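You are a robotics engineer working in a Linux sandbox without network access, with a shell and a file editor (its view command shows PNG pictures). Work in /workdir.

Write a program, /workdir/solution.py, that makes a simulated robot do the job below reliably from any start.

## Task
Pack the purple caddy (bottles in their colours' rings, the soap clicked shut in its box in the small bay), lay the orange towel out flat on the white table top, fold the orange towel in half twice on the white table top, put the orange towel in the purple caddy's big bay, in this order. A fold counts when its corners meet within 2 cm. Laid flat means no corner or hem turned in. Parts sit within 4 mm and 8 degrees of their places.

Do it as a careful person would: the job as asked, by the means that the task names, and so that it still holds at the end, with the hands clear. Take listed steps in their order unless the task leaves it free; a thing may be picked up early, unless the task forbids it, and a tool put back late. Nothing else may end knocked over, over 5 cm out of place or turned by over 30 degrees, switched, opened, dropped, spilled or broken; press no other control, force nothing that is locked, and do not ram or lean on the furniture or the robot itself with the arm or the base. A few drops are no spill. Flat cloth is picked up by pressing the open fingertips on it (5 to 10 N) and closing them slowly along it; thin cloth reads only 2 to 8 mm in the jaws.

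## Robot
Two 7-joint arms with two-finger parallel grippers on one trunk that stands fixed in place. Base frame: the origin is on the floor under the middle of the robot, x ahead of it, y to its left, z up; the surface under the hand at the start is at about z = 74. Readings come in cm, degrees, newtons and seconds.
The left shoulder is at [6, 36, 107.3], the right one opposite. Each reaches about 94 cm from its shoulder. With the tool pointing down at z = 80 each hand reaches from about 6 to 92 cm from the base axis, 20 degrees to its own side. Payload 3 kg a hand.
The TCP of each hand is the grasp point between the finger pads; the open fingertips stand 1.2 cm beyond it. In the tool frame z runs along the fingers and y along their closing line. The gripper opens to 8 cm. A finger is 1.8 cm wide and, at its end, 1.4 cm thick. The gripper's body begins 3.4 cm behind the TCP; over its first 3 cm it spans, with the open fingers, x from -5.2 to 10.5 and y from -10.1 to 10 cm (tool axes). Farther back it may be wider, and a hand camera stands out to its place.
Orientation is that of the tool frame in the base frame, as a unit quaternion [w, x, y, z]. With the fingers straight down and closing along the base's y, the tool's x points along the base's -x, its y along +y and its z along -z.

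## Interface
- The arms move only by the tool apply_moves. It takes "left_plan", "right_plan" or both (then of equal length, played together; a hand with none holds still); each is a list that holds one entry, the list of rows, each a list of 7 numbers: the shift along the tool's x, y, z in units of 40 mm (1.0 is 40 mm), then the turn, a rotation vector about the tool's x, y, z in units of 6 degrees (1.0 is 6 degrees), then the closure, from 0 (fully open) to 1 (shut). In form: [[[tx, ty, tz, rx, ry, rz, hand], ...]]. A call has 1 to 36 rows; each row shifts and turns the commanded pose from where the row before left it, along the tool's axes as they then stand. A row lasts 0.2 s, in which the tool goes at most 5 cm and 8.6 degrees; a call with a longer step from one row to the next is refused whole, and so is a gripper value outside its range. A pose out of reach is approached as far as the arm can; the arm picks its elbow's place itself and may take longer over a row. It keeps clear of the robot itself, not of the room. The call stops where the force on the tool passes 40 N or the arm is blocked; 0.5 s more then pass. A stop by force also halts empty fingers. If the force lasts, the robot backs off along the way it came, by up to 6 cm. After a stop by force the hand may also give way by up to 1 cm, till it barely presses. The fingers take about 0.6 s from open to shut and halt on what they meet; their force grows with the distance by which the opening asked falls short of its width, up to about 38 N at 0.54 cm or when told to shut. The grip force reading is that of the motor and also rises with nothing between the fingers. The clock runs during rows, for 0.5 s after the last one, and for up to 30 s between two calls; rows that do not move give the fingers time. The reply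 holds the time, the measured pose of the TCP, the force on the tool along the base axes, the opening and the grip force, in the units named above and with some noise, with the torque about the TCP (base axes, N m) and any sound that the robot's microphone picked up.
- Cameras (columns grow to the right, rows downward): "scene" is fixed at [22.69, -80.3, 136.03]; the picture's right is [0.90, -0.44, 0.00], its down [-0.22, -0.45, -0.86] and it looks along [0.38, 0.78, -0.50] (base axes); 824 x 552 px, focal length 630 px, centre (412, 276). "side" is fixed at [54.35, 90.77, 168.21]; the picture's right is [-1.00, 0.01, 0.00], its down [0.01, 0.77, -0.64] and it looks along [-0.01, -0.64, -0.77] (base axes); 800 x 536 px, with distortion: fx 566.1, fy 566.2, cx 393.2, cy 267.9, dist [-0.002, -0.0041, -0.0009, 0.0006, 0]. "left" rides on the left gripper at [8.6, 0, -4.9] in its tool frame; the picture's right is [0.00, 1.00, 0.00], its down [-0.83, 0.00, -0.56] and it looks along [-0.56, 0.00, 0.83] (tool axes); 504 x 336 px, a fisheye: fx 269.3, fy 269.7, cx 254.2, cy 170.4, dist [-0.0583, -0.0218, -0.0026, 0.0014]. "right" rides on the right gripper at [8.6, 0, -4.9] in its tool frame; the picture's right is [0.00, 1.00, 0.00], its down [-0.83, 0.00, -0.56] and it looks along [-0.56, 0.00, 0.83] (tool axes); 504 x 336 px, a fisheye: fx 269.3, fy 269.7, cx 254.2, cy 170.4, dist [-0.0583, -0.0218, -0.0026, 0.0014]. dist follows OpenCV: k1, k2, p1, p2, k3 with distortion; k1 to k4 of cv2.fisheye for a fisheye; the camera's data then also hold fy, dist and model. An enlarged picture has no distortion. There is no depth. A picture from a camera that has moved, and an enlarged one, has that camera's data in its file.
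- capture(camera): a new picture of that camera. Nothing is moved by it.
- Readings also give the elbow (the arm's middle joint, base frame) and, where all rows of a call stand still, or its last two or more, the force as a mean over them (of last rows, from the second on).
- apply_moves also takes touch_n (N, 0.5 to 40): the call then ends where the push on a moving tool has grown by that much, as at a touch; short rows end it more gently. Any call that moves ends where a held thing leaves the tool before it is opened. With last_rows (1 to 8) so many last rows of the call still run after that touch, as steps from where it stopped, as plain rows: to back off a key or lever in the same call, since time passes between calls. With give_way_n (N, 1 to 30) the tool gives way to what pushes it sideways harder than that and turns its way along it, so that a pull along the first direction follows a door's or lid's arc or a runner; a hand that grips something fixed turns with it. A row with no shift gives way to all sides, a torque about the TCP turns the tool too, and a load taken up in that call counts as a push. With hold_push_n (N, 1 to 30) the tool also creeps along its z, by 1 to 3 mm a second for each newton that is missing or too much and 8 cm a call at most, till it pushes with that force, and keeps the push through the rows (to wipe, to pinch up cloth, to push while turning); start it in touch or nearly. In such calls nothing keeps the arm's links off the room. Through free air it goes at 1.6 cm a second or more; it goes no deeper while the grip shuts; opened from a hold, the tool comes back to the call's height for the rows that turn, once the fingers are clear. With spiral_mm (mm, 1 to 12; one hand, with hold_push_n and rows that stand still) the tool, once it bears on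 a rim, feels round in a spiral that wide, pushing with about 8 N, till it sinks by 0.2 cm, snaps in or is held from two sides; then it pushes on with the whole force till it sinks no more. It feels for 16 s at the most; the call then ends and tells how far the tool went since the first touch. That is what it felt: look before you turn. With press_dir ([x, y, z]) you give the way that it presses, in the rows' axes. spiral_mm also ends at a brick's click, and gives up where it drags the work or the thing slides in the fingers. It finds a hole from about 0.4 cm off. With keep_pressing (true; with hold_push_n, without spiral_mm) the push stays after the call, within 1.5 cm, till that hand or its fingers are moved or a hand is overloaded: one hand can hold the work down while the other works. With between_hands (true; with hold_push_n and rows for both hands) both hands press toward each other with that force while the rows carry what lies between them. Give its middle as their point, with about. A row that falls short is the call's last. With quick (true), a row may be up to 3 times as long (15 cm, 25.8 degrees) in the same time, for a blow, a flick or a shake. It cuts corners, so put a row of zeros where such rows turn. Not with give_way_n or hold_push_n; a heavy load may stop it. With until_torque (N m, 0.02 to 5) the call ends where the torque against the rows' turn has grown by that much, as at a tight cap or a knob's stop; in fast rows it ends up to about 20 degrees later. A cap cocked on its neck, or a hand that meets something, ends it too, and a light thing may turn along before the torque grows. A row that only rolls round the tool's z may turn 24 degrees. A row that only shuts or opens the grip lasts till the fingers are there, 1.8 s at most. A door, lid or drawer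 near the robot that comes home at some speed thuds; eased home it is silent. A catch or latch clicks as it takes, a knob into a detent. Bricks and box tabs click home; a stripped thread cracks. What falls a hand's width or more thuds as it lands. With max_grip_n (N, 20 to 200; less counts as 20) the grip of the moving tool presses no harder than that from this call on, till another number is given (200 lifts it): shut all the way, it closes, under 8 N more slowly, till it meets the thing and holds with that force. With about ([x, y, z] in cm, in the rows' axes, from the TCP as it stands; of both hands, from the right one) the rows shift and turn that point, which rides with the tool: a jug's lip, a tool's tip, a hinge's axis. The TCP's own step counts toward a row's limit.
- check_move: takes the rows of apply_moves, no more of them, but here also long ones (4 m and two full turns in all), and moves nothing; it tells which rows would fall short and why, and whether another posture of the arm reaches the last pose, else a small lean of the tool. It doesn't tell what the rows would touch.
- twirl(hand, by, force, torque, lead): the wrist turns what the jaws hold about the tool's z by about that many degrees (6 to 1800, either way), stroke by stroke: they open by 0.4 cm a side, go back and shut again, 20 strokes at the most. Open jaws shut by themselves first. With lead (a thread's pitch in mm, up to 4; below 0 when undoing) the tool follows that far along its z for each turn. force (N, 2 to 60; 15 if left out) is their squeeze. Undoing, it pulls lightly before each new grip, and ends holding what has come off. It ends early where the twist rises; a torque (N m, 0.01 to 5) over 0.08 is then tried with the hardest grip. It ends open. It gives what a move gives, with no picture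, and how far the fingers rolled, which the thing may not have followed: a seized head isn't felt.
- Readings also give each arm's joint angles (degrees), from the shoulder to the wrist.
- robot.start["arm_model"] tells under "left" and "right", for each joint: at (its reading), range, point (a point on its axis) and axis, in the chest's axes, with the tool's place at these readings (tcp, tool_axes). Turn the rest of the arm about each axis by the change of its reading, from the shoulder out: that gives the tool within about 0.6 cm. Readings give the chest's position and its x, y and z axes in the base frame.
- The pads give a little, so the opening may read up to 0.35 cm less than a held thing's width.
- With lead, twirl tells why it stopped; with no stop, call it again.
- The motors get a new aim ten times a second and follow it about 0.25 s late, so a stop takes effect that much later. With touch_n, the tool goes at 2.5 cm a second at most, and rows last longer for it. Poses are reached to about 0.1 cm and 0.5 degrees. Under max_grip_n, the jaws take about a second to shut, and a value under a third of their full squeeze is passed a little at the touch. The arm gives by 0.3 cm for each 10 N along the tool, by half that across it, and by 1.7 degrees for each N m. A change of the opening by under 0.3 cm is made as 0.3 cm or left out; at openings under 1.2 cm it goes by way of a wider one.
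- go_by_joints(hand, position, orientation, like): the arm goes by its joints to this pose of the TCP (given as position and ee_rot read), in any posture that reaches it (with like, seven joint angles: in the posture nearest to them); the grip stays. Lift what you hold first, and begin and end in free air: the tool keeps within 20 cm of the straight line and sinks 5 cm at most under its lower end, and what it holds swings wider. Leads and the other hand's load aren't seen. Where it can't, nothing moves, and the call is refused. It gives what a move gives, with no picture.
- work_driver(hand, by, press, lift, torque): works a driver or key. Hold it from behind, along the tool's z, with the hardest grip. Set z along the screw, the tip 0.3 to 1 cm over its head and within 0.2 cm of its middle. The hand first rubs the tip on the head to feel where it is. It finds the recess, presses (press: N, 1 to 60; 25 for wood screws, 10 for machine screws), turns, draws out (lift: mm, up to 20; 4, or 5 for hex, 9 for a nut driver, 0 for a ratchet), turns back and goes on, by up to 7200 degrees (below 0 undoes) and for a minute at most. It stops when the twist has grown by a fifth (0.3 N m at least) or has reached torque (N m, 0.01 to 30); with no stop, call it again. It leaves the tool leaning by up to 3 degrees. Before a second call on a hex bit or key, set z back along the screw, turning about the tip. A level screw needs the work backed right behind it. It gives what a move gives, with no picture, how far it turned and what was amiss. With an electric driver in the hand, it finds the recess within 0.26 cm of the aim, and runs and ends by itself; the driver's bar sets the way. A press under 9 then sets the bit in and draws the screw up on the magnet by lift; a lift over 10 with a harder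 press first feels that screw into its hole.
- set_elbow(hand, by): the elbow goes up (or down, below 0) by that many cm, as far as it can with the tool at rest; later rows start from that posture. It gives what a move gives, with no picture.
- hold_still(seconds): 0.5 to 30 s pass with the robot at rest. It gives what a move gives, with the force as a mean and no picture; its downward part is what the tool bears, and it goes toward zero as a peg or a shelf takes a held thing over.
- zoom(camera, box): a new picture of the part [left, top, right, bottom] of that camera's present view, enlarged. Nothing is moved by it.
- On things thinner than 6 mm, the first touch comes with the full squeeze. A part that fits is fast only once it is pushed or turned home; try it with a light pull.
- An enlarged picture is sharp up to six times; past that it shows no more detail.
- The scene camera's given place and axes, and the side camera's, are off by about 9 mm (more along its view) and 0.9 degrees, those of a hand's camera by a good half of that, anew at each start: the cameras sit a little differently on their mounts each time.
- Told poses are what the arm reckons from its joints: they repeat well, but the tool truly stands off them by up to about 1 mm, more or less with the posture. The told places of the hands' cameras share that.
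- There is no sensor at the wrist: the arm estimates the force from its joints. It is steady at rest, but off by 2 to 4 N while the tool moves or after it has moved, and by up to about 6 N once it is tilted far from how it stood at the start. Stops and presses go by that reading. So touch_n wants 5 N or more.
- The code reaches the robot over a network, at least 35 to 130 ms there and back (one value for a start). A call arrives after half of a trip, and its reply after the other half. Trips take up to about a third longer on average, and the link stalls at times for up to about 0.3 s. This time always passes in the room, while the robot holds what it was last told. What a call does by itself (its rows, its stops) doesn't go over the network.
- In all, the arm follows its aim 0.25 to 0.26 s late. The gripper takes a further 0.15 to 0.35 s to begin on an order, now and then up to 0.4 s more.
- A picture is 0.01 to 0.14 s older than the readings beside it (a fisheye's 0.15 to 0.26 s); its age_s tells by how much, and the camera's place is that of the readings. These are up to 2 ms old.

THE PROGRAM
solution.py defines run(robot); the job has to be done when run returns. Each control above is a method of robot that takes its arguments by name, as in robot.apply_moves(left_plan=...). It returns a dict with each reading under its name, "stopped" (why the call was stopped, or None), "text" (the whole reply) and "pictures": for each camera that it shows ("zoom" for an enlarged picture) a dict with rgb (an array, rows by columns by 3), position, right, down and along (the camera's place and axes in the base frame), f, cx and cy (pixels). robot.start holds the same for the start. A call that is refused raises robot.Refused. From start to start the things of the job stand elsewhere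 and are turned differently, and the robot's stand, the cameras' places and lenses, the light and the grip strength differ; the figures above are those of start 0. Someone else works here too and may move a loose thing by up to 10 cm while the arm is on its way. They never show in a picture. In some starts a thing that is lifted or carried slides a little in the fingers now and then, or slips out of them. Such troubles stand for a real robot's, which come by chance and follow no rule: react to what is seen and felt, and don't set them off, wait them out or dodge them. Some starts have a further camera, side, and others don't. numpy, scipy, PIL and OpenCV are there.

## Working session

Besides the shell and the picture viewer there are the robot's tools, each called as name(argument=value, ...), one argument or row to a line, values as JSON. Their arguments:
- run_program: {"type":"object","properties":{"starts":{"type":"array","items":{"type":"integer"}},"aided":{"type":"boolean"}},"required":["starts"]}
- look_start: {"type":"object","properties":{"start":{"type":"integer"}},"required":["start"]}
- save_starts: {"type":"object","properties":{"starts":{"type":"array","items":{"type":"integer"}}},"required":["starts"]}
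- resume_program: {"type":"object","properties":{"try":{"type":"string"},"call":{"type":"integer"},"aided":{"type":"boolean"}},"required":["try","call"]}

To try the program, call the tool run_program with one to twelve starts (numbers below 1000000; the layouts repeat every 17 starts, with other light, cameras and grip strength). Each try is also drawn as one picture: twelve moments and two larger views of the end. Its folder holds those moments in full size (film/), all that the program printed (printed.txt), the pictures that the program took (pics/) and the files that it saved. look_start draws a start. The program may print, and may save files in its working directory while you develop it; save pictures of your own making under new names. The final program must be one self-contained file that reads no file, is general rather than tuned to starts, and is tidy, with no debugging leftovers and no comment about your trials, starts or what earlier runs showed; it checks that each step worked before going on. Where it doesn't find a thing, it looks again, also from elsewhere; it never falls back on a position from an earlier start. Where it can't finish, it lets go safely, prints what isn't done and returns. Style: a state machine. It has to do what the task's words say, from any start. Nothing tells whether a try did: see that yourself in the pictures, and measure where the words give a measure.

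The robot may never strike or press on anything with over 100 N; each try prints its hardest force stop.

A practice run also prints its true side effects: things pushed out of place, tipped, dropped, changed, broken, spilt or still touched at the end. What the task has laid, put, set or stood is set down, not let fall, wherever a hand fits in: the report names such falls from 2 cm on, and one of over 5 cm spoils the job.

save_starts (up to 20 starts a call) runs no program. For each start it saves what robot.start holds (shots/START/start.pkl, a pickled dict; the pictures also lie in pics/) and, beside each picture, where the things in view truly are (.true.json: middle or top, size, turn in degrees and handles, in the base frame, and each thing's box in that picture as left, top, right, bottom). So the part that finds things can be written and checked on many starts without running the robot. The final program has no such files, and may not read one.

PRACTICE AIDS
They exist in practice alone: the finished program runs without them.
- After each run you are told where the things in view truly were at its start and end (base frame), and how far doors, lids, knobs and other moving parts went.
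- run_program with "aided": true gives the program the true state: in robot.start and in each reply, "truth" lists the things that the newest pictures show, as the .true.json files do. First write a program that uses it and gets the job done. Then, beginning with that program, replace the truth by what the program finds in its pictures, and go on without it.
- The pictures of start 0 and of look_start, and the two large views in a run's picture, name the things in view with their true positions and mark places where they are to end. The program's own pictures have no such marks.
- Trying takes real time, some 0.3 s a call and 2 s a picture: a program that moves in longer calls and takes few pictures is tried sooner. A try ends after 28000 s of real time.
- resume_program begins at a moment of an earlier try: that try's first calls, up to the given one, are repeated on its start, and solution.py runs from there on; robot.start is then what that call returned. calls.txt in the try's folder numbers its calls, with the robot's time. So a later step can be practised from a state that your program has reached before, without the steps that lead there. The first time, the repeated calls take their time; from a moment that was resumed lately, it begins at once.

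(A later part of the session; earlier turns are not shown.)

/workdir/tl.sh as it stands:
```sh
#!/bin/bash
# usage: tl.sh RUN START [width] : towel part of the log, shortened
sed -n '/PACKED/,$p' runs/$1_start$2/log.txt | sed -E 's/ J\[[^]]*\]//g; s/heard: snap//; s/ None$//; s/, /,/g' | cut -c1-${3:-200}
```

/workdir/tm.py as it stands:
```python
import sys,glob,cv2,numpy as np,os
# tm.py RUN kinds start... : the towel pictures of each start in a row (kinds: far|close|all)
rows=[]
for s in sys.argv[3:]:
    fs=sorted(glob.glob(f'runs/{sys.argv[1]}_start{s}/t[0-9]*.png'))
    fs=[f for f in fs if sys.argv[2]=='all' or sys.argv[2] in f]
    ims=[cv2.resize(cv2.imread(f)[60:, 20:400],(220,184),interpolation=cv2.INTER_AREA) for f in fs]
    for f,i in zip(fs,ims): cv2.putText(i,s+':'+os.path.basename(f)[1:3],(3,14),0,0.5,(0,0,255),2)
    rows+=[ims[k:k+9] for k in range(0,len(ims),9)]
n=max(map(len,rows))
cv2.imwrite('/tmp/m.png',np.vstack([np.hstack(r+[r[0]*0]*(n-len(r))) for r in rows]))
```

```bash
cd /workdir; cat dev/core.py; cat dev/hands.py
```

```text
"""Pack the caddy, then spread, fold and stow the towel.

Lengths are in cm and angles in degrees, in the robot's base frame.
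"""
from dataclasses import dataclass, field, replace

import cv2
import numpy as np
from scipy import ndimage
from scipy.optimize import least_squares
from scipy.spatial.transform import Rotation

HANDS = ("left", "right")
SIDE = {"left": 1.0, "right": -1.0}
OTHER = {"left": "right", "right": "left"}
SHOULDER = {h: np.array([6.0, 36.0 * SIDE[h], 107.3]) for h in HANDS}
TABLE_Z = 74.0
TIP = 1.2                    # the fingertips stand this far beyond the TCP
FULL_OPENING = 8.0
UP = np.array([0.0, 0.0, 1.0])
FINGERS_DOWN = np.diag([-1.0, 1.0, -1.0])


class Setback(Exception):
    """A step did not work; the state machine looks again and goes on from there."""


# ---------------------------------------------------------------- geometry

def unit(v):
    v = np.asarray(v, float)
    return v / max(np.linalg.norm(v), 1e-9)


def norm(v):
    return float(np.linalg.norm(v))


def heading(v):
    return float(np.degrees(np.arctan2(v[1], v[0])))


def direction(angle):
    return np.array([np.cos(np.radians(angle)), np.sin(np.radians(angle))])


def wrap(angle, period=360.0):
    return (angle + period / 2) % period - period / 2


def at(xy, z):
    return np.array([xy[0], xy[1], z], float)


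def turn(rotvec):
    return Rotation.from_rotvec(np.asarray(rotvec, float), degrees=True).as_matrix()


def turn_z(angle):
    return turn([0.0, 0.0, angle])


@dataclass(frozen=True)
class Pose:
    """A tool pose: place, turn about the vertical, and the way the fingertips lean."""
    p: np.ndarray
    yaw: float = 0.0
    lean: np.ndarray = field(default_factory=lambda: np.zeros(2))

    @property
    def R(self):
        return turn([self.lean[1], -self.lean[0], 0.0]) @ turn_z(self.yaw) @ FINGERS_DOWN

    @staticmethod
    def of(p, R):
        z = R[:, 2]
        lean = unit(z[:2]) * np.degrees(np.arctan2(norm(z[:2]), -z[2]))
        level = turn([lean[1], -lean[0], 0.0]).T @ R
        return Pose(np.array(p, float), heading(-level[:, 0]), lean)

    def moved(self, shift):
        return replace(self, p=self.p + shift)

    def raised(self, height):
        return self.moved(UP * height)

    def at_height(self, z):
        return replace(self, p=at(self.p, z))

    def spun(self, angle):
        return Pose(self.p, self.yaw + angle, turn_z(angle)[:2, :2] @ self.lean)

    def toward(self, other, s):
        return Pose(self.p + s * (other.p - self.p), self.yaw + s * (other.yaw - self.yaw),
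                    self.lean + s * (other.lean - self.lean))


def wrist_roll(hand, pose):
    """The tool's turn, counted from the middle of the last joint's range."""
    middle = heading(pose.p - 20.7 * pose.R[:, 2] - SHOULDER[hand]) - 45.0 * SIDE[hand]
    return wrap(pose.yaw - middle), middle


def unwound(hand, pose):
    roll, middle = wrist_roll(hand, pose)
    return replace(pose, yaw=middle + roll)


def reach_margin(hand, pose):
    """How easily the arm takes this pose, in cm; below zero it does not."""
    z = pose.R[:, 2]
    back = SHOULDER[hand] - (pose.p - 20.7 * z)
    along = back @ z
    span = np.hypot(norm(back - along * z) - 8.8, along)
    across_trunk = -SIDE[hand] * heading(-back)
    return min(70.5 - span, (span - 14.0) / 3.0, (68.0 - across_trunk) / 2.0, (160.0 - abs(wrist_roll(hand, pose)[0])) / 3.0)


def leaned_out(hand, p, yaw, least=2.0):
    """A pose at p for carrying cloth: fingers down, or leaned away from the shoulder to get there."""
    away = unit((np.asarray(p) - SHOULDER[hand])[:2])
    poses = [Pose(np.array(p, float), yaw, away * angle) for angle in range(0, 50, 5)]
    return next((q for q in poses if reach_margin(hand, q) >= least), poses[-1])


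# ------------------------------------------------------------------- robot

class Arm:
    """The joints of one arm, after the model that the robot gives of itself."""

    def __init__(self, hand, model, chest):
        self.hand, self.rest, self.limits = hand, np.array(model["at"]), np.array(model["range"])
        self.axes = np.array([unit(axis) for axis in model["axis"]])
        self.points = np.array(model["point"] + [model["tcp"]]) + chest
        self.tool = Rotation.from_matrix(np.array(model["tool_axes"]).T).as_matrix()

    def forward(self, joints):
        """The tool's place and axes, and their rates with the joints."""
        R, axes, points = np.eye(3), [], [self.points[0]]
        turns = turn(self.axes * (joints - self.rest)[:, None])
        for axis, step, link in zip(self.axes, turns, np.diff(self.points, axis=0)):
            axes.append(R @ axis)
            R = R @ step
            points.append(points[-1] + R @ link)
        rates = np.cross(axes, points[-1] - np.array(points[:-1]))
        return points[-1], R @ self.tool, np.hstack([rates / 30.0, axes]).T

    def posture(self, pose):
        """Joint angles for this pose with the elbow up and the arm as little twisted as can be."""
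        pose, side = unwound(self.hand, pose), SIDE[self.hand]
        azimuth = heading(pose.p - 20.7 * pose.R[:, 2] - SHOULDER[self.hand])
        joints = np.array([-side * azimuth, 20.0, 0.0, 110.0, 0.0, 50.0, side * (pose.yaw - azimuth)])
        twist = np.diag([0.0, 0.0, 0.01, 0.0, 0.01, 0.0, 0.0])
        for _ in range(25):
            p, R, rates = self.forward(joints)
            error = np.r_[(pose.p - p) / 30.0, Rotation.from_matrix(pose.R @ R.T).as_rotvec()]
            change = np.linalg.lstsq(np.vstack([rates, twist, 0.02 * np.eye(7)]),
                                     np.r_[error, -twist @ np.radians(joints), np.zeros(7)], rcond=None)[0]
            joints = joints + np.degrees(change) * min(1.0, 0.4 / max(abs(change).max(), 1e-9))
        return joints


class Rig:
    """The two arms, driven by poses instead of rows."""

    def __init__(self, robot):
        self.robot = robot
        self.state = dict(robot.start)
        self.opening = {h: FULL_OPENING if self.width(h) > 1.5 else 0.0 for h in HANDS}
        self.aim = {h: self.pose(h) for h in HANDS}
        self.sounds = ""
        self.mounts = {h: np.zeros(6) for h in HANDS}
        self.arms = {h: Arm(h, robot.start["arm_model"][h], robot.start["chest position"]) for h in HANDS}

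    def pose(self, hand):
        w, x, y, z = self.state[hand + "_ee_rot"]
        R = Rotation.from_quat([x, y, z, w]).as_matrix()
        return unwound(hand, Pose.of(self.state[hand + "_position"], R))

    def width(self, hand):
        return self.state[hand + "_gripper_width"]

    def joints(self, hand):
        return np.array(self.state[hand + "_joint angles"])

    def force(self, hand):
        return np.array(self.state[hand + "_force"])

    def note(self, reply):
        self.state.update(reply)
        self.sounds += " ".join(line for line in reply["text"].lower().splitlines() if line.startswith("heard"))
        return reply

    def row(self, hand, a, b):
        Ra = a.R
        spin = Rotation.from_matrix(Ra.T @ b.R).as_rotvec(degrees=True)
        closure = max(0.0, 1.0 - self.opening[hand] / FULL_OPENING)
        return [float(v) for v in (*(Ra.T @ (b.p - a.p) / 4.0), *(spin / 6.0), closure)]

    def play(self, plans, **options):
        """Runs the rows; returns why they stopped early, or None."""
        for first in range(0, len(next(iter(plans.values()))), 36):
            rows = {h + "_plan": [plan[first:first + 36]] for h, plan in plans.items()}
            reply = self.note(self.robot.apply_moves(**rows, **options))
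            if reply["stopped"]:
                return reply["stopped"]
        return None

    def move(self, paths, step=4.5, **options):
        """Leads each hand through its poses, all hands in step."""
        paths = {h: [unwound(h, q) for q in (path if isinstance(path, list) else [path])]
                 for h, path in paths.items()}
        now = {h: self.aim[h] for h in paths}
        plans = {h: [] for h in paths}
        for k in range(len(next(iter(paths.values())))):
            count = max(max(norm(path[k].p - now[h].p) / step,
                            np.hypot(path[k].yaw - now[h].yaw, norm(path[k].lean - now[h].lean)) / 8.0)
                        for h, path in paths.items())
            count = max(1, int(np.ceil(count)))
            for h, path in paths.items():
                line = [now[h].toward(path[k], i / count) for i in range(count + 1)]
                plans[h] += [self.row(h, a, b) for a, b in zip(line, line[1:])]
                now[h] = path[k]
        stopped = self.play(plans, **options)
        for h in paths:
            reached = self.pose(h)
            arrived = not stopped and norm(reached.p - now[h].p) < 0.6
            self.aim[h] = now[h] if arrived and "hold_push_n" not in options else reached
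        return stopped

    def go(self, paths, step=4.5, **options):
        """A move through free air that has to arrive."""
        goals = {h: path[-1] if isinstance(path, list) else path for h, path in paths.items()}
        for attempt in (paths, goals):
            stopped = self.move(attempt, step, **options)
            if stopped or all(norm(self.pose(h).p - goal.p) < 1.0 for h, goal in goals.items()):
                break
        for h, goal in goals.items():
            if stopped or norm(self.pose(h).p - goal.p) > 1.5:
                raise Setback(f"the {h} hand did not get to {np.round(goal.p, 1)}: {stopped}")

    def untwist(self, hand, tolerance=20.0):
        """Brings the arm, which winds up on its ways, back to its plain posture. Only in free air."""
        pose = self.aim[hand]
        plain = self.arms[hand].posture(pose)
        if abs(plain - self.joints(hand)).max() > tolerance:
            x, y, z, w = Rotation.from_matrix(pose.R).as_quat()
            try:
                self.note(self.robot.go_by_joints(hand=hand, position=pose.p.tolist(),
                                                  orientation=[w, x, y, z], like=plain.tolist()))
            except self.robot.Refused as refusal:
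                print(f"the {hand} arm keeps its posture: {refusal}")

    def settle(self, hand, goal):
        """Takes out what is left between the tool and its goal."""
        for _ in range(2):
            error = goal.p - self.pose(hand).p
            if norm(error) < 0.04:
                break
            self.move({hand: replace(goal, p=self.aim[hand].p + error)})

    def grip(self, openings, rows=1, **options):
        """Drives the jaws to these openings, spread over so many rows."""
        plans = {}
        for h, opening in openings.items():
            steps = np.linspace(self.opening[h] if opening < self.opening[h] else self.width(h),
                                opening, rows + 1)[1:].clip(0.0, FULL_OPENING)
            plans[h] = [[0.0] * 6 + [float(1.0 - w / FULL_OPENING)] for w in steps]
            self.opening[h] = opening
        self.play(plans, **options)

    def wait(self, seconds):
        self.note(self.robot.hold_still(seconds=seconds))

    def look(self, hand):
        """A picture from this hand's camera, taken once the arm has come to rest."""
        self.wait(0.5)
        picture = self.note(self.robot.capture(camera=hand))["pictures"][hand]
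        return View(picture, self.mounts[hand], self.width(hand))


# --------------------------------------------------------------- the hands

GATE = {h: Pose(np.array([30.0, 48.0 * SIDE[h], 110.0]), 10.0 * SIDE[h]) for h in HANDS}
PARK = {h: Pose(np.array([18.0, 70.0 * SIDE[h], 110.0]), 30.0 * SIDE[h]) for h in HANDS}
FREE_Z = 93.0                 # an empty hand passes over everything at this height


class Hands:
    """Moves over the table, and taking and setting down rigid things."""

    def __init__(self, rig, world):
        self.rig, self.world = rig, world
        self.loads = {}               # hand: the thing that it holds

    def over_table(self, pose):
        """The nearest pose in which the hand can turn without passing the table's left edge."""
        return replace(pose, p=np.minimum(pose.p, [np.inf, self.world.high[1] - 9.0, np.inf]))

    def route(self, hand, goal):
        """Up, round and down to the goal."""
        start = self.rig.aim[hand]
        across = arc(hand, self.over_table(start), self.over_table(goal), 8)
        return [pose.at_height(max(pose.p[2], FREE_Z)) for pose in [start] + across + [goal]] + [goal]

    def travel(self, hand, goal):
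        rig = self.rig
        if self.parked(hand):
            rig.go({hand: GATE[hand]})
        if abs(rig.arms[hand].posture(rig.aim[hand]) - rig.joints(hand)).max() > 60.0:
            rig.go({hand: self.route(hand, self.home(hand))})
            rig.untwist(hand)
        rig.go({hand: self.route(hand, goal)})

    def home(self, hand):
        """A pose high over the table's near side in which the arm is at ease."""
        y = np.clip(self.rig.aim[hand].p[1], *sorted((SIDE[hand] * 5.0, SIDE[hand] * 45.0)))
        return Pose(np.array([45.0, min(y, self.world.high[1] - 18.0), 106.0]))

    def parked(self, hand):
        return norm(self.rig.aim[hand].p - PARK[hand].p) < 10.0

    def park(self, hand):
        if not self.parked(hand):
            self.travel(hand, GATE[hand])
            self.rig.go({hand: PARK[hand]})

    def take_turn(self, hand):
        self.park(OTHER[hand])

    def take(self, name, plan_for):
        """Grips the thing, following it if it has been moved; returns the transfer that it was taken for."""
        rig, world = self.rig, self.world
        for _ in range(5):
            thing = world.loose[name]
            plan = plan_for(thing)
            hand, load = plan.hand, Load.of(thing, plan.take)
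            log('take', name, hand, 'score', plan.score, plan.take.p, plan.take.yaw, plan.take.lean, '->', plan.put.p, plan.put.yaw, plan.put.lean)  # DBG
            self.take_turn(hand)
            rig.opening[hand] = FULL_OPENING
            self.travel(hand, plan.take.at_height(max(thing.hull[:, 2].max() + 6.5, 86.0)))
            found = world.follow(rig.look(hand), name, 12.0)
            report(rig, found, 'before the grip')  # DBG
            if found is None:
                raise Setback(f"the {name} is not where it was")
            in_place = norm(found.centre - thing.centre) < 1.0 and (thing.round or abs(wrap(found.yaw - thing.yaw, 180.0)) < 10.0)
            if in_place and self.grasp(hand, found, load.pose_for(found, plan.take)):
                self.loads[hand] = load
                del world.loose[name]
                return plan
            self.let_go(hand)
        raise Setback(f"the {name} does not let itself be taken")

    def grasp(self, hand, thing, pose):
        """Feels the open fingers down round the thing and shuts them; tells whether they hold it."""
        rig, width = self.rig, grip_width(thing, pose)
        rig.opening[hand] = width + PLAY_TO_TAKE
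        rig.go({hand: pose.at_height(thing.hull[:, 2].max() + TIP + 1.0)})
        if rig.move({hand: pose}, 0.5, touch_n=8.0):
            st(rig, 'MISS met something', [hand])  # DBG
            return False
        rig.settle(hand, pose)
        rig.grip({hand: 0.0})
        st(rig, 'gripped' if abs(rig.width(hand) - width) < 0.4 else 'MISS', [hand])  # DBG
        return abs(rig.width(hand) - width) < 0.4

    def check_grip(self, hand, width, name):
        if abs(self.rig.width(hand) - width) > 0.4:
            raise Setback(f"the jaws read {self.rig.width(hand):.1f} cm, not {width:.1f}, round the {name}")

    def carry(self, hand, goal, margin=1.8):
        """Lifts the load clear of all that is on its way and brings it to hover over the goal."""
        rig, load, width = self.rig, self.loads[hand], self.rig.width(hand)
        start, goal = rig.aim[hand], unwound(hand, goal)
        spin = goal.yaw - start.yaw
        ends = [self.over_table(pose) if abs(spin) > 15.0 else pose for pose in (start, goal)]
        way = self.world.low_way(hand, load.thing, ends[0].p[:2], ends[1].p[:2])
        shares = np.linspace(0.0, 1.0, max(len(way), 2 + int(abs(spin) / 7.0)))
        way = np.array([np.interp(shares, np.linspace(0.0, 1.0, len(way)), column) for column in way.T]).T
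        poses = [start] + [replace(start.spun(s * spin), p=at(xy, start.p[2])) for s, xy in zip(shares, way)] + [goal]
        poses = [start] + [a.toward(b, s) for a, b in zip(poses, poses[1:])
                           for s in np.linspace(0.0, 1.0, 2 + int(norm(b.p[:2] - a.p[:2]) / 3.0 + norm(b.lean - a.lean) / 8.0))[1:]]
        obstacles = self.world.obstacles()
        clouds = [np.vstack([hand_points(pose, width), load.at(pose).hull]) for pose in poses]
        height = margin + max(pose.p[2] + (obstacles.ground(cloud, 1.5) - cloud[:, 2]).max() for pose, cloud in zip(poses, clouds))
        log('   carry', len(poses), 'height', height - start.p[2])  # DBG
        rig.go({hand: [pose.at_height(height) for pose in poses]}, 2.5)
        self.check_grip(hand, width, load.thing.name)

    def lower(self, hand, pose, force=8.0, margin=1.8):
        """Carries the load over its place and feels it down; returns by how much it stayed too high."""
        rig, width = self.rig, self.rig.width(hand)
        self.carry(hand, pose, margin)
        rig.settle(hand, pose.at_height(rig.aim[hand].p[2]))
        for _ in range(3):
            rig.move({hand: rig.aim[hand].at_height(pose.p[2] - 0.4)}, 0.3, touch_n=force)
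            st(rig, 'lowered', [hand])  # DBG
            if rig.pose(hand).p[2] - pose.p[2] < 0.9:
                break
        self.check_grip(hand, width, self.loads[hand].thing.name)
        return rig.pose(hand).p[2] - pose.p[2]

    def release(self, hand):
        """Opens the fingers and draws them up; returns the thing where it was left."""
        rig = self.rig
        thing = self.loads.pop(hand).at(rig.pose(hand))
        rig.grip({hand: max(grip_width(thing, rig.pose(hand)), rig.width(hand)) + PLAY_TO_LEAVE})
        rig.go({hand: rig.aim[hand].at_height(max(thing.hull[:, 2].max() + 6.5, 86.0))}, 3.0)
        rig.opening[hand] = FULL_OPENING
        return thing

    def let_go(self, hand):
        """Sets down what the hand may still hold, on a free spot, and leaves the hand open and clear."""
        rig, world = self.rig, self.world
        if hand in self.loads:
            load = self.loads[hand]
            thing = load.at(rig.aim[hand])
            if rig.width(hand) > 1.5:
                spot = world.free_spots(thing, thing.centre)[0]
                pose = load.pose_for(thing.on_table(), rig.aim[hand]) if thing.R[2, 2] > 0.8 else rig.aim[hand]
                pose = pose.moved(at(spot - thing.centre, TABLE_Z - load.at(pose).hull[:, 2].min()))
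                self.lower(hand, pose, 6.0, 3.0)
            world.loose[thing.name] = self.release(hand)
        elif rig.aim[hand].p[2] < FREE_Z:
            rig.grip({hand: rig.width(hand) + 1.0})
            rig.go({hand: rig.aim[hand].at_height(FREE_Z)}, 3.0)
        rig.opening[hand] = FULL_OPENING

    def poke(self, thing):
        """Brings a hand over the thing; returns it and its pose with the fingertips on the thing's top."""
        obstacles, top = self.world.obstacles(thing.name), at(thing.centre, thing.hull[:, 2].max() + TIP)

        def ease(option):
            hand, pose = option
            room = min(reach_margin(hand, pose.raised(6.0)), obstacles.clearance(hand_points(pose, 1.0)), 1.5)
            return room - 0.5 * self.parked(hand) - 0.001 * abs(wrap(pose.yaw - self.rig.aim[hand].yaw))
        hand, pose = max(((hand, leaned_out(hand, top, thing.yaw + spin)) for hand in HANDS
                          for spin in np.arange(0.0, 360.0, 45.0)), key=lambda option: ease(option) - 0.1 * norm(option[1].lean))
        self.take_turn(hand)
        if norm(self.rig.aim[hand].p - pose.p) > 8.0 or abs(wrap(pose.yaw - self.rig.aim[hand].yaw)) > 10.0:
            self.travel(hand, pose.raised(6.0))
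        return hand, pose

    def drag(self, thing):
        """Draws a thing that is hemmed in toward free room, with the fingertips pressed on its top."""
        rig = self.rig
        pull = 5.0 * unit(at(self.world.free_spots(thing, (thing.centre + HANDY) / 2)[0] - thing.centre, 0.0))
        hand, pose = self.poke(thing)
        rig.opening[hand] = 1.0
        rig.go({hand: [pose.raised(5.0), pose.raised(2.0)]}, 1.0)
        if rig.move({hand: pose.raised(-2.0)}, 0.3, touch_n=6.0):
            rig.move({hand: [rig.aim[hand].raised(-0.1), rig.aim[hand].moved(pull - 0.1 * UP)]}, 0.4, touch_n=15.0)
```

```bash
cd /workdir; for s in 0 3 6 8 10 15; do echo "== $s"; ./tl.sh 040 $s 190 | grep -E "SETBACK|stretched|hem|pinched|cloth"; done; python3 tm.py 040 all 0 3 6
```

```text
== 0
[ 452]   cloth 1 far share [0.25] sides [12.23,24.2,15.07,24.47] gaps [1.07,1.11,1.43,2.96] TRUE [0.24,82.3]
[ 454]   cloth 2 far share [0.25] sides [12.4,22.6,13.44,25.42] gaps [0.95,0.32,1.48,1.22] TRUE [0.24,82.3]
[ 454]    tips [[[71.12,19.44],0.27],[[70.52,-1.76],0.28],[[58.72,23.84],0.28],[[53.52,15.04],0.29],[[58.32,0.04],0.3]] hem
[ 502] pinched 376.4 l [61.31,20.17,75.88] F[0.3,-1.9,3.5] w1.12 
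[ 581]   cloth 4 far share [0.29] sides [17.68,21.48,15.69,20.85] gaps [0.89,2.16,1.05,2.46] TRUE [0.22,92.3]
[ 581] SETBACK no corner of the towel trails 398.4 l [66.76,46.5,89.15] F[-0.4,-0.3,-0.4] w1.02 r [42.22,12.4,99.89] F[1.3,-0.7,-0.9] w8.0 
[ 675]   cloth 5 far share [0.23] sides [22.63,14.1,23.99,10.74] gaps [0.76,1.03,2.44,0.83] TRUE [0.18,92.2]
[ 675] SETBACK no corner of the towel trails 425.1 l [66.91,46.59,89.12] F[2.5,-1.3,0.7] w1.02 r [42.21,12.38,99.89] F[0.9,0.0,1.0] w8.0 
[ 746]   cloth 6 far share [0.22] sides [15.61,21.87,14.2,22.78] gaps [0.59,5.37,1.2,2.38] TRUE [0.17,92.2]
[ 746] SETBACK no corner of the towel trails 451.8 l [67.0,46.74,89.04] F[2.0,-1.4,-0.3] w1.02 r [42.18,12.37,99.84] F[0.7,0.4,0.3] w8.0 
[ 830]   cloth 7 far share [0.22] sides [15.75,22.17,14.21,22.93] gaps [0.54,5.55,1.18,2.28] TRUE [0.18,92.1]
[ 830] SETBACK no corner of the towel trails 478.5 l [67.06,46.84,88.97] F[0.9,-1.6,0.6] w1.02 r [42.16,12.34,99.85] F[2.2,-1.0,0.4] w8.0 
[ 896]   cloth 8 far share [0.2] sides [21.89,12.67,22.9,14.46] gaps [4.73,2.31,1.8,0.59] TRUE [0.17,92.0]
[ 896] SETBACK no corner of the towel trails 505.3 l [67.15,46.96,88.91] F[1.5,-0.8,0.1] w1.02 r [42.22,12.39,99.84] F[0.7,-0.4,0.3] w8.0 
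[ 957]   cloth 9 far share [0.19] sides [22.0,11.98,22.98,9.55] gaps [0.62,1.92,1.82,0.73] TRUE [0.16,92.2]
[ 957] SETBACK no corner of the towel trails 532.1 l [66.85,46.44,89.04] F[2.0,-0.2,-0.7] w1.05 r [42.18,12.38,99.85] F[0.0,-0.6,2.1] w8.0 
[1020]   cloth 10 far share [0.19] sides [21.8,12.03,22.7,9.41] gaps [0.45,1.8,1.82,0.92] TRUE [0.15,92.1]
[1020] SETBACK no corner of the towel trails 558.8 l [66.91,46.55,88.93] F[0.8,-0.4,-0.3] w1.05 r [42.15,12.38,99.87] F[0.8,-0.4,-0.1] w8.0 
[1086]   cloth 11 far share [0.19] sides [21.16,12.49,22.08,9.73] gaps [0.65,1.8,1.79,0.86] TRUE [0.15,92.0]
[1086] SETBACK no corner of the towel trails 585.5 l [67.0,46.68,88.86] F[0.4,-0.4,-0.1] w1.05 r [42.12,12.34,99.84] F[1.9,0.7,-0.2] w8.0 
[1151]   cloth 12 far share [0.19] sides [9.28,22.26,12.49,22.06] gaps [0.75,0.57,2.43,1.36] TRUE [0.15,91.9]
[1151] SETBACK no corner of the towel trails 612.2 l [67.1,46.8,88.77] F[-0.2,-0.7,0.0] w1.05 r [42.09,12.35,99.87] F[1.2,0.0,0.7] w8.0 
[1212]   cloth 13 far share [0.19] sides [9.53,21.43,11.68,22.48] gaps [0.78,0.69,1.47,1.58] TRUE [0.15,92.1]
[1212] SETBACK no corner of the towel trails 639.0 l [66.88,46.41,88.98] F[1.8,-1.4,-0.2] w1.05 r [42.12,12.32,99.86] F[1.0,1.2,0.8] w8.0 
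[1275]   cloth 14 far share [0.19] sides [9.68,21.03,12.17,21.88] gaps [0.85,0.45,1.72,1.89] TRUE [0.15,92.1]
[1275] SETBACK no corner of the towel trails 665.8 l [66.99,46.52,88.93] F[0.4,0.4,-0.1] w1.05 r [42.1,12.34,99.87] F[-0.3,0.0,0.1] w8.0 
[1339]   cloth 15 far share [0.19] sides [9.82,21.3,12.1,22.26] gaps [0.86,0.45,1.49,1.49] TRUE [0.14,92.0]
[1339] SETBACK no corner of the towel trails 692.5 l [67.07,46.64,88.82] F[0.7,-0.4,-2.1] w1.05 r [42.07,12.35,99.83] F[-0.2,-1.9,1.3] w8.0 
[1401]   cloth 16 far share [0.18] sides [9.68,21.61,12.59,21.46] gaps [0.94,0.45,2.21,1.61] TRUE [0.14,91.9]
[1401] SETBACK no corner of the towel trails 719.2 l [67.15,46.76,88.77] F[-0.1,-0.8,0.6] w1.05 r [42.09,12.33,99.88] F[0.2,0.9,0.8] w8.0 
== 3
[ 497]   cloth 1 far share [0.25] sides [16.85,22.44,15.95,24.63] gaps [6.15,0.64,1.35,4.08] TRUE [0.23,81.2]
[ 499]   cloth 2 far share [0.25] sides [12.62,22.03,15.03,23.52] gaps [1.86,0.56,1.67,3.16] TRUE [0.23,81.2]
[ 499]    tips [[[72.67,-1.49],0.24],[[87.07,-24.49],0.27],[[85.27,-3.89],0.29],[[77.07,-24.69],0.31],[[68.47,-9.69],0.32]] hem
[ 546] pinched 385.1 r [75.07,-5.2,76.06] F[0.0,0.0,0.8] w1.32 
[ 652]   cloth 4 far share [0.18] sides [14.02,18.77,9.6,19.26] gaps [0.28,0.38,2.36,0.14] TRUE [0.15,91.6]
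[ 652] SETBACK no corner of the towel trails 409.0 l [53.48,2.25,100.35] F[1.2,-1.5,0.4] w8.0 r [77.85,-32.01,88.73] F[-2.1,-2.0,-1.1] w1.02 
[ 739]   cloth 5 far share [0.2] sides [16.27,19.32,11.35,19.62] gaps [0.28,0.38,1.98,0.35] TRUE [0.18,91.6]
[ 739] SETBACK no corner of the towel trails 432.7 l [53.48,2.29,100.35] F[-1.3,-1.4,-1.2] w8.0 r [77.94,-32.11,88.69] F[-2.4,-0.4,0.7] w1.02 
[ 826]   cloth 6 far share [0.21] sides [16.32,19.75,11.76,19.35] gaps [0.35,0.4,1.28,0.61] TRUE [0.18,91.5]
[ 826] SETBACK no corner of the towel trails 456.4 l [53.48,2.22,100.34] F[0.6,-0.6,-2.4] w8.0 r [77.97,-32.25,88.61] F[-0.2,0.0,0.0] w1.02 
[ 892]   cloth 7 far share [0.21] sides [16.65,18.97,11.84,18.8] gaps [0.41,0.27,1.17,0.95] TRUE [0.18,91.7]
[ 892] SETBACK no corner of the towel trails 480.0 l [53.58,2.22,100.27] F[-1.1,-1.7,-0.1] w8.0 r [78.03,-31.85,88.92] F[-1.3,-2.1,-2.4] w1.0 
[ 951]   cloth 8 far share [0.22] sides [16.49,19.57,12.11,19.87] gaps [0.78,0.25,0.63,0.68] TRUE [0.19,91.7]
[ 951] SETBACK no corner of the towel trails 503.8 l [53.55,2.24,100.31] F[-0.5,-0.4,0.5] w8.0 r [78.16,-31.98,88.85] F[-1.8,-0.2,-0.7] w1.0 
[1013]   cloth 9 far share [0.22] sides [15.76,20.2,11.94,20.28] gaps [0.64,0.29,0.66,0.58] TRUE [0.18,91.6]
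[1013] SETBACK no corner of the towel trails 527.6 l [53.58,2.22,100.3] F[0.0,-0.8,-1.3] w8.0 r [78.19,-32.03,88.77] F[-2.3,-1.6,-0.7] w1.0 
[1076]   cloth 10 far share [0.22] sides [15.68,20.45,11.9,20.64] gaps [1.19,0.31,0.88,0.67] TRUE [0.18,91.6]
[1076] SETBACK no corner of the towel trails 551.3 l [53.6,2.24,100.31] F[-1.7,0.6,-1.0] w8.0 r [78.29,-32.21,88.7] F[-1.3,-0.3,1.3] w1.0 
[1138]   cloth 11 far share [0.23] sides [16.08,20.81,11.91,20.95] gaps [0.89,0.29,0.74,0.78] TRUE [0.18,91.7]
[1138] SETBACK no corner of the towel trails 575.0 l [53.61,2.22,100.33] F[-0.6,1.1,-2.3] w8.0 r [77.92,-31.7,88.86] F[-0.2,0.1,-0.7] w1.0 
[1200]   cloth 12 far share [0.22] sides [15.98,20.63,11.98,20.91] gaps [1.59,0.31,0.68,0.67] TRUE [0.18,91.7]
[1200] SETBACK no corner of the towel trails 598.9 l [53.64,2.21,100.34] F[-2.2,-0.1,0.5] w8.0 r [78.0,-31.83,88.83] F[1.4,-2.1,0.8] w1.0 
[1263]   cloth 13 far share [0.23] sides [16.29,20.76,11.87,21.02] gaps [1.45,0.35,0.73,0.82] TRUE [0.18,91.6]
[1263] SETBACK no corner of the towel trails 622.6 l [53.67,2.23,100.29] F[-0.2,-1.7,-0.9] w8.0 r [78.12,-31.92,88.74] F[0.1,0.1,-1.4] w1.0 
[1346]   cloth 14 far share [0.22] sides [16.7,20.08,11.83,19.76] gaps [0.36,0.25,0.66,0.68] TRUE [0.19,91.5]
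[1346] SETBACK no corner of the towel trails 646.4 l [53.65,2.22,100.28] F[-0.7,1.3,-0.8] w8.0 r [78.19,-32.08,88.66] F[-1.3,-1.2,-1.9] w1.0 
[1425]   cloth 15 far share [0.22] sides [16.25,20.51,11.83,20.15] gaps [0.35,0.24,0.78,0.65] TRUE [0.18,91.8]
[1425] SETBACK no corner of the towel trails 670.0 l [53.69,2.15,100.3] F[-0.6,-3.0,-0.9] w8.0 r [77.99,-31.73,88.95] F[-0.5,-0.1,0.0] w1.0 
[1478]   cloth 16 far share [0.22] sides [16.15,20.5,11.81,20.17] gaps [0.32,0.3,0.74,0.46] TRUE [0.18,91.7]
[1478] SETBACK no corner of the towel trails 693.8 l [53.71,2.18,100.34] F[-1.7,0.4,-0.6] w8.0 r [78.08,-31.84,88.85] F[-1.4,-0.9,-2.0] w1.0 
== 6
[ 505]   cloth 1 far share [0.25] sides [17.17,23.5,15.15,25.24] gaps [6.01,0.97,1.12,3.3] TRUE [0.24,81.6]
[ 507]   cloth 2 far share [0.24] sides [11.36,22.79,14.84,23.86] gaps [1.45,0.44,1.87,3.0] TRUE [0.24,81.6]
[ 507]    tips [[[71.66,-10.55],0.25],[[56.46,12.05],0.26],[[52.26,3.85],0.29],[[69.06,10.05],0.3],[[61.46,-10.75],0.37],[[69.86,0.25],0.39]] hem
[ 520] SETBACK the towel is not where it was 337.9 l [31.98,50.85,108.06] F[0.3,0.2,-0.1] w7.98 r [68.44,-8.17,88.98] F[0.7,0.8,-1.8] w8.01 
[ 533]   cloth 4 far share [0.25] sides [12.1,23.5,14.58,24.15] gaps [1.49,0.85,1.12,2.76] TRUE [0.24,81.6]
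[ 535]   cloth 5 far share [0.24] sides [11.44,22.56,14.56,23.84] gaps [1.54,0.28,1.61,2.63] TRUE [0.24,81.6]
[ 535]    tips [[[56.46,12.25],0.25],[[71.66,-10.35],0.27],[[69.26,10.05],0.29],[[52.46,4.25],0.3],[[61.26,-10.75],0.35],[[69.86,0.25],0.4]] hem
[ 602] pinched 383.7 l [58.09,8.42,76.99] F[-0.6,0.3,2.0] w0.8 
[ 662]   cloth 7 far share [0.34] sides [9.99,31.61,17.07,31.6] gaps [3.32,0.81,2.64,0.3] TRUE [0.26,90.5]
[ 714] pinched 420.7 r [63.45,15.06,75.9] F[2.0,0.9,-0.7] w0.84 
[ 738] stretched 32.3 428.1 l [45.39,32.9,110.07] F[-0.7,-2.0,-1.3] w0.73 r [44.63,0.63,109.82] F[2.3,2.6,-2.1] w0.8  stopped in row 12 (right hand): the force on the tool changed by as much
[ 807]   cloth 9 far share [0.38] sides [16.53,36.87,16.38,35.47] gaps [2.18,2.18,9.89,1.28] TRUE [0.28,90.1]
[ 864] pinched 466.1 l [50.1,1.06,75.44] F[-0.4,0.6,0.9] w0.94 
[ 897] stretched 39.5 473.6 l [44.91,36.68,110.05] F[-1.1,-2.5,-0.6] w0.88 r [44.87,-2.86,109.97] F[0.1,3.6,-1.0] w0.8  stopped in row 15 (right hand): the force on the tool changed by as mu
[ 971]   cloth 11 far share [0.42] sides [13.27,38.38,18.69,32.23] gaps [1.16,2.74,3.84,0.18] TRUE [0.34,91.2]
[1008] pinched 513.9 r [50.96,15.4,75.77] F[-0.5,-0.3,-1.1] w0.49 
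[1030] stretched 47.8 522.9 l [45.0,40.79,110.02] F[-0.4,-3.7,-1.0] w0.84 r [45.0,-7.01,110.02] F[0.7,3.9,-1.6] w0.42  stopped in row 20 (left hand): the force on the tool changed by as much
[1077]   cloth 13 far share [0.54] sides [22.17,37.72,22.73,37.86] gaps [10.69,0.06,2.97,2.74] TRUE [0.53,78.3]
[1126] pinched 566.5 l [59.95,26.53,75.71] F[-0.1,1.4,0.6] w0.63 
[1140] stretched 36.4 572.4 l [76.92,35.01,109.9] F[-0.2,-2.2,-1.2] w0.53 r [76.74,-1.41,109.87] F[1.1,2.0,-0.7] w0.42  stopped in row 9 (right hand): the force on the tool changed by as muc
[1182]   cloth 15 far share [0.88] sides [25.81,43.05,24.6,42.78] gaps [0.97,0.58,1.95,1.71] TRUE [0.87,77.2]
[1183]   cloth 16 far share [0.9] sides [25.93,43.83,24.4,42.8] gaps [1.3,0.5,2.02,1.73] TRUE [0.87,77.2]
[1183]    tips [[[68.66,38.25],0.3],[[49.26,38.65],0.3],[[48.46,-5.15],0.3],[[71.66,-5.95],0.31]] hem
[1206] pinched 623.6 l [50.87,35.14,75.68] F[-0.4,0.3,0.7] w0.53 
[1253]   cloth 18 far share [0.43] sides [15.25,38.47,13.16,37.59] gaps [0.68,1.82,2.12,0.2] TRUE [0.36,90.1]
[1320] pinched 671.2 r [51.66,12.35,75.81] F[-0.1,-1.3,0.5] w0.63 
[1349] stretched 48.0 678.9 l [44.99,40.86,109.95] F[-0.6,-1.2,-1.1] w0.49 r [44.92,-7.29,109.92] F[0.3,2.6,1.0] w0.53 
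[1390]   cloth 20 far share [0.47] sides [19.2,43.71,18.7,51.8] gaps [10.93,0.3,0.14,13.74] TRUE [0.47,77.8]
[1434]   cloth 21 far share [0.39] sides [45.12,9.45,42.86,10.81] gaps [4.29,1.5,0.46,2.1] TRUE [0.34,89.7]
[1464] pinched 733.9 l [48.55,14.2,75.53] F[-1.0,1.9,1.1] w0.8 
[1485] stretched 48.0 742.0 l [44.71,40.71,109.81] F[-1.5,-1.4,-1.4] w0.77 r [44.86,-7.28,109.81] F[0.1,2.5,0.4] w0.53 
[1530]   cloth 23 far share [0.58] sides [20.5,45.22,21.59,53.04] gaps [12.69,0.18,0.1,11.9] TRUE [0.55,78.3]
[1583] pinched 785.9 r [58.45,8.68,75.8] F[2.5,1.2,-0.1] w0.59 
== 8
[ 422]   cloth 1 far share [0.25] sides [17.21,24.16,17.36,27.66] gaps [6.71,0.57,2.17,5.2] TRUE [0.23,81.3]
[ 425]   cloth 2 far share [0.24] sides [12.46,23.31,17.14,25.81] gaps [1.59,0.29,1.82,5.51] TRUE [0.23,81.3]
[ 425]    tips [[[61.77,-17.13],0.28],[[67.57,2.87],0.29],[[56.97,9.27],0.3],[[49.17,1.67],0.31],[[51.17,-13.33],0.33]] hem
[ 491] pinched 352.1 r [59.01,-14.08,75.77] F[-0.4,-2.1,3.6] w0.74 
[ 568]   cloth 4 far share [0.39] sides [15.75,38.29,12.1,38.05] gaps [0.63,1.3,0.64,3.02] TRUE [0.29,91.4]
[ 615] pinched 388.9 l [52.8,3.28,75.68] F[-1.4,0.7,2.3] w0.48 
[ 654] stretched 48.0 397.5 l [40.09,35.74,109.82] F[-0.6,-1.0,0.3] w0.48 r [40.14,-12.32,109.92] F[0.3,2.5,-2.2] w0.74 
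[ 701]   cloth 6 far share [0.52] sides [20.57,45.98,20.02,51.7] gaps [14.07,1.56,0.06,9.96] TRUE [0.51,78.0]
[ 743] pinched 431.8 r [60.44,2.63,76.18] F[0.7,-1.1,1.2] w0.41 
[ 762] stretched 36.9 437.7 l [71.98,30.14,109.77] F[-1.0,-1.0,-1.7] w0.48 r [72.23,-6.77,109.74] F[0.6,3.0,0.4] w0.41  stopped in row 11 (right hand): the force on the tool changed by as mu
[ 824]   cloth 8 far share [0.84] sides [26.21,45.04,21.41,39.63] gaps [0.97,0.3,0.76,0.19] TRUE [0.83,77.5]
[ 826]   cloth 9 far share [0.85] sides [26.6,44.14,22.21,39.56] gaps [0.54,0.84,0.65,1.42] TRUE [0.83,77.5]
[ 826]    tips [[[39.57,32.47],0.2],[[62.97,34.07],0.28],[[68.37,-10.53],0.29],[[42.57,-9.53],0.29]] hem
[ 845] pinched 482.4 l [43.46,27.44,75.41] F[-1.1,2.7,0.5] w0.7 
[ 894]   cloth 11 far share [0.37] sides [14.48,37.02,14.97,36.72] gaps [3.45,0.86,0.34,5.19] TRUE [0.33,91.7]
[ 938] pinched 520.1 r [53.19,3.03,76.0] F[1.1,-2.4,-0.3] w1.15 
[ 959] stretched 42.2 527.1 l [40.13,33.0,110.11] F[-2.4,-3.0,-1.1] w0.67 r [40.18,-9.21,110.04] F[-0.5,2.3,-1.1] w1.11  stopped in row 15 (right hand): the force on the tool changed by as m
[1008]   cloth 13 far share [0.51] sides [21.45,41.58,21.73,35.23] gaps [2.56,6.55,0.95,0.85] TRUE [0.5,78.8]
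[1055] pinched 560.6 l [55.43,22.33,75.71] F[1.0,1.0,-0.7] w0.41 
[1075] stretched 36.4 566.6 l [72.23,29.83,109.92] F[0.4,-1.8,0.5] w0.33 r [72.29,-6.61,109.88] F[-0.2,1.5,-0.9] w1.11  stopped in row 11 (right hand): the force on the tool changed by as mu
[1124]   cloth 15 far share [0.57] sides [26.9,44.39,26.75,44.56] gaps [7.97,15.76,0.29,0.22] TRUE [0.55,78.1]
[1126]   cloth 16 far share [0.56] sides [27.1,42.36,26.66,42.57] gaps [7.23,15.42,0.22,0.24] TRUE [0.55,78.1]
[1126]    tips [[[44.57,-12.33],0.22],[[43.77,32.87],0.28],[[69.77,28.07],0.29]] hem
[1155] pinched 614.7 l [46.58,-6.29,76.23] F[1.3,1.9,-0.8] w0.96 
[1240]   cloth 18 far share [0.33] sides [16.83,30.02,14.41,28.48] gaps [1.78,1.52,0.27,0.25] TRUE [0.29,91.7]
[1294] pinched 654.6 r [49.74,15.97,76.5] F[-0.2,-1.9,2.7] w0.89 
[1318] stretched 35.8 661.9 l [40.32,29.63,109.99] F[0.3,-1.7,0.7] w0.89 r [40.36,-6.19,109.9] F[0.7,1.7,-0.1] w0.85  stopped in row 15 (left hand): the force on the tool changed by as much 
[1364]   cloth 20 far share [0.28] sides [11.26,38.69,7.98,38.58] gaps [0.92,1.42,2.0,0.74] TRUE [0.26,90.5]
[1393] pinched 696.9 l [50.24,2.63,75.63] F[-0.8,1.4,3.1] w0.52 
[1412] stretched 41.6 704.6 l [40.24,32.44,110.07] F[-0.2,-1.7,-0.7] w0.52 r [40.15,-9.13,110.02] F[-0.3,1.2,1.5] w0.81  stopped in row 15 (left hand): the force on the tool changed by as mu
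[1453]   cloth 22 far share [0.36] sides [9.6,40.39,18.07,43.45] gaps [1.34,0.46,0.14,11.86] TRUE [0.35,78.8]
[1502]   cloth 23 far share [0.44] sides [12.39,45.03,16.16,46.76] gaps [6.83,1.77,1.44,1.56] TRUE [0.37,89.6]
[1534] pinched 764.8 r [42.6,1.45,75.36] F[1.7,-2.3,-0.9] w0.67 
== 10
[ 445]   cloth 1 far share [0.23] sides [10.7,22.28,15.33,23.12] gaps [2.16,0.2,0.34,3.64] TRUE [0.22,81.1]
[ 447]   cloth 2 far share [0.22] sides [10.63,21.22,15.73,21.06] gaps [1.06,0.66,0.68,3.68] TRUE [0.22,81.1]
[ 447]    tips [[[60.52,-31.46],0.2],[[40.32,-17.86],0.3],[[55.32,-10.26],0.3],[[44.32,-11.46],0.31],[[48.92,-31.26],0.32],[[58.52,-23.66],0.41]] hem
[ 483] pinched 339.0 r [57.26,-29.19,75.69] F[0.3,-1.7,-1.5] w0.39 
[ 566]   cloth 4 far share [0.37] sides [14.76,38.86,13.9,40.06] gaps [1.72,1.23,1.85,7.61] TRUE [0.29,92.3]
[ 613] pinched 377.1 l [50.26,-9.31,75.8] F[-0.2,-0.5,1.1] w0.47 
[ 647] stretched 48.0 386.8 l [38.49,20.86,109.81] F[-0.6,-1.5,-1.2] w0.47 r [38.65,-27.24,109.99] F[0.6,2.1,-3.1] w0.31 
[ 692]   cloth 6 far share [0.55] sides [23.42,50.74,21.54,52.23] gaps [13.83,7.3,0.1,8.76] TRUE [0.53,77.9]
[ 742]   cloth 7 far share [0.4] sides [7.89,47.13,14.7,47.08] gaps [1.45,2.48,5.75,1.47] TRUE [0.32,89.9]
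[ 805] pinched 445.2 r [39.66,-11.81,75.53] F[0.1,0.8,3.3] w0.74 
[ 832] stretched 48.0 452.5 l [38.36,20.7,109.78] F[-0.8,-1.3,-0.7] w0.47 r [38.81,-27.1,110.01] F[-0.7,2.7,0.2] w0.74 
[ 897]   cloth 9 far share [0.45] sides [16.04,47.36,18.08,52.66] gaps [12.47,0.23,0.27,13.09] TRUE [0.45,78.4]
[ 949]   cloth 10 far share [0.39] sides [13.13,43.08,8.3,42.57] gaps [1.88,0.98,3.11,0.72] TRUE [0.33,90.2]
[ 987] pinched 508.1 l [43.1,-9.42,75.71] F[-0.7,-0.1,1.1] w0.62 
[1009] stretched 48.0 515.4 l [38.56,20.9,109.83] F[-0.9,-0.9,-0.9] w0.59 r [38.72,-27.17,110.02] F[-0.9,2.3,-1.6] w0.7 
[1060]   cloth 12 far share [0.5] sides [19.38,48.67,16.92,54.0] gaps [13.94,0.1,0.91,12.73] TRUE [0.49,78.1]
[1113]   cloth 13 far share [0.44] sides [10.44,43.74,14.21,44.72] gaps [1.35,2.83,1.05,1.5] TRUE [0.36,90.1]
[1153] pinched 572.1 r [44.76,-11.6,75.65] F[0.3,1.8,1.2] w0.51 
[1171] stretched 48.0 579.2 l [38.36,20.8,109.68] F[-0.6,-2.6,-0.2] w0.51 r [38.6,-27.31,109.82] F[0.5,2.5,-2.0] w0.51 
[1216]   cloth 15 far share [0.5] sides [16.43,48.17,19.59,53.66] gaps [11.44,1.36,0.09,12.73] TRUE [0.49,78.2]
[1267] pinched 613.6 l [52.48,5.46,75.79] F[0.1,0.2,0.1] w0.43 
[1289] stretched 37.0 619.6 l [70.54,15.22,110.02] F[0.4,-3.9,-0.2] w0.39 r [70.58,-21.81,109.8] F[0.2,5.1,-0.4] w0.51  stopped in row 10 (right hand): the force on the tool changed by as mu
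[1348]   cloth 17 far share [0.82] sides [26.22,45.53,26.83,41.02] gaps [1.29,7.27,0.43,0.55] TRUE [0.81,76.9]
[1350]   cloth 18 far share [0.82] sides [26.14,44.52,27.03,40.12] gaps [1.23,6.95,0.71,0.52] TRUE [0.81,76.9]
[1350]    tips [[[40.52,-25.46],0.22],[[60.12,-24.66],0.27],[[66.72,19.94],0.29],[[40.52,17.74],0.29]] hem
[1376] pinched 666.2 l [43.17,-20.09,75.47] F[-0.7,0.1,0.5] w0.66 
[1444]   cloth 20 far share [0.39] sides [16.26,46.05,16.25,45.38] gaps [0.16,9.55,7.88,0.29] TRUE [0.33,91.4]
[1499] pinched 718.1 r [44.78,-15.1,75.64] F[1.1,0.4,2.2] w0.62 
[1516] stretched 48.0 725.4 l [38.61,20.75,109.92] F[-1.0,-1.0,0.8] w0.51 r [38.53,-27.2,109.84] F[0.8,3.0,-0.4] w0.51 
[1552]   cloth 22 far share [0.59] sides [22.95,46.12,23.86,51.94] gaps [13.58,0.13,1.1,12.11] TRUE [0.57,77.6]
[1582] pinched 763.3 l [51.94,8.24,75.73] F[-0.2,-3.2,4.3] w0.62 
[1591] stretched 37.1 768.8 l [70.65,15.22,110.24] F[-0.1,-3.8,-0.2] w0.35 r [70.35,-21.84,109.81] F[-0.7,4.5,-0.8] w0.51  stopped in row 8 (left hand): the force on the tool changed by as m
== 15
[ 541]   cloth 1 far share [0.25] sides [13.02,22.68,15.39,23.24] gaps [1.6,0.23,1.89,3.44] TRUE [0.25,80.7]
[ 544]   cloth 2 far share [0.25] sides [13.21,23.0,14.9,24.14] gaps [1.98,0.13,1.49,2.91] TRUE [0.25,80.7]
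[ 544]    tips [[[49.71,-22.18],0.27],[[56.31,-1.98],0.3],[[38.31,-0.98],0.31],[[46.31,5.42],0.32],[[38.51,-15.18],0.36]] hem
[ 583] pinched 412.9 r [47.97,-18.56,75.7] F[0.0,-2.4,0.8] w0.49 
[ 668]   cloth 4 far share [0.39] sides [15.7,32.94,14.84,33.7] gaps [2.94,0.79,0.36,4.03] TRUE [0.34,91.7]
[ 707] pinched 450.3 l [52.65,-4.42,76.3] F[-0.9,0.1,3.1] w0.42 
[ 734] stretched 44.3 459.3 l [38.28,28.93,109.79] F[-0.1,-3.9,0.8] w0.42 r [38.65,-15.41,110.06] F[-1.0,3.6,-2.8] w0.49  stopped in row 22 (left hand): the force on the tool changed by as m
[ 752] SETBACK the left hand did not get to [65.2 28.4 77.1]: stopped in row 26 (left hand): the arm was blocked; the commanded pose is now the measured one 465.0 l [62.9,28.31,77.93] F[-1.1
[ 775] stretched 44.1 471.9 l [38.72,28.84,110.04] F[-0.3,-2.4,0.3] w0.42 r [38.69,-15.27,110.08] F[0.7,2.8,-2.5] w0.49  stopped in row 14 (right hand): the force on the tool changed by as m
[ 842]   cloth 6 far share [0.55] sides [19.59,45.58,14.48,39.66] gaps [0.96,1.04,0.13,3.05] TRUE [0.53,77.8]
[ 884] pinched 506.4 r [52.53,-7.04,75.78] F[0.7,-0.1,0.1] w0.38 
[ 904] stretched 42.9 513.0 l [70.47,27.98,109.92] F[0.1,-3.0,1.7] w0.42 r [70.64,-14.96,109.92] F[-0.1,2.9,-1.3] w0.32  stopped in row 13 (right hand): the force on the tool changed by as m
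[ 949]   cloth 8 far share [0.71] sides [19.06,47.94,15.05,43.19] gaps [0.81,1.89,2.54,2.66] TRUE [0.6,88.9]
[ 984] pinched 551.1 l [44.53,6.45,75.62] F[-1.4,-0.1,3.9] w0.42 
[1003] stretched 48.0 558.8 l [38.69,30.82,110.07] F[-0.9,-2.0,0.7] w0.42 r [38.75,-17.21,109.85] F[-0.4,0.8,-0.5] w0.24 
[1016] SETBACK the left hand did not get to [65.2 30.2 77.1]: stopped in row 21 (left hand): the arm was blocked; the commanded pose is now the measured one 564.2 l [54.99,29.22,84.98] F[0.2
[1031] stretched 48.0 570.9 l [38.57,30.74,109.9] F[0.2,-2.0,0.5] w0.42 r [38.6,-17.21,109.95] F[0.3,1.6,-1.7] w0.24 
[1043] SETBACK the left hand did not get to [65.2 30.2 77.1]: stopped in row 21 (left hand): the arm was blocked; the commanded pose is now the measured one 575.6 l [55.68,30.09,84.12] F[-0.
[1060] stretched 48.0 582.4 l [38.59,30.77,110.05] F[-0.3,-1.7,1.8] w0.42 r [38.68,-17.19,110.14] F[0.5,1.5,-1.4] w0.24 
[1074] SETBACK the left hand did not get to [65.2 30.2 77.1]: stopped in row 22 (left hand): the arm was blocked; the commanded pose is now the measured one 587.4 l [57.54,30.2,82.15] F[-0.5
[1091] stretched 48.0 594.3 l [38.55,30.73,110.17] F[-0.5,-1.4,0.8] w0.42 r [38.73,-17.34,110.18] F[-1.1,0.5,-1.3] w0.24 
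[1104] SETBACK the left hand did not get to [65.2 30.2 77.1]: stopped in row 24 (left hand): the arm was blocked; the commanded pose is now the measured one 599.5 l [59.19,30.12,80.41] F[0.0
[1120] stretched 48.0 606.7 l [38.67,30.72,110.04] F[-1.2,-1.0,1.1] w0.42 r [38.71,-17.4,110.07] F[-0.7,-0.4,-1.4] w0.24 
[1190]   cloth 10 far share [0.6] sides [21.49,47.04,21.11,52.83] gaps [12.09,0.31,0.49,11.56] TRUE [0.58,77.4]
[1233] pinched 644.0 r [50.44,-3.74,75.79] F[0.5,2.0,-1.6] w0.45 
[1248] stretched 37.4 649.7 l [70.59,25.58,110.02] F[-0.2,-4.1,0.3] w0.42 r [70.48,-11.86,110.02] F[-0.3,2.9,-1.1] w0.45  stopped in row 8 (left hand): the force on the tool changed by as mu
[1252] SETBACK the left hand did not get to [44.2 25.  77.1]: stopped in row 7 (left hand): the force on the tool passed its limit at 40 N (the readings are from after the stop); the command
[1261] stretched 37.6 655.5 l [70.62,25.52,110.05] F[0.3,-3.4,0.9] w0.42 r [70.72,-12.1,110.08] F[0.0,2.4,-2.2] w0.45  stopped in row 9 (left hand): the force on the tool changed by as much 
[1265] SETBACK the left hand did not get to [44.2 25.1 77.1]: stopped in row 6 (left hand): the force on the tool passed its limit at 40 N (the readings are from after the stop); the command
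[1274] stretched 37.7 661.1 l [70.63,25.6,110.02] F[0.0,-5.1,0.1] w0.42 r [70.56,-12.14,110.11] F[0.1,2.9,-0.3] w0.45  stopped in row 9 (left hand): the force on the tool changed by as much 
[1279] SETBACK the left hand did not get to [44.2 25.1 77.1]: stopped in row 6 (left hand): the force on the tool passed its limit at 40 N (the readings are from after the stop); the command
```

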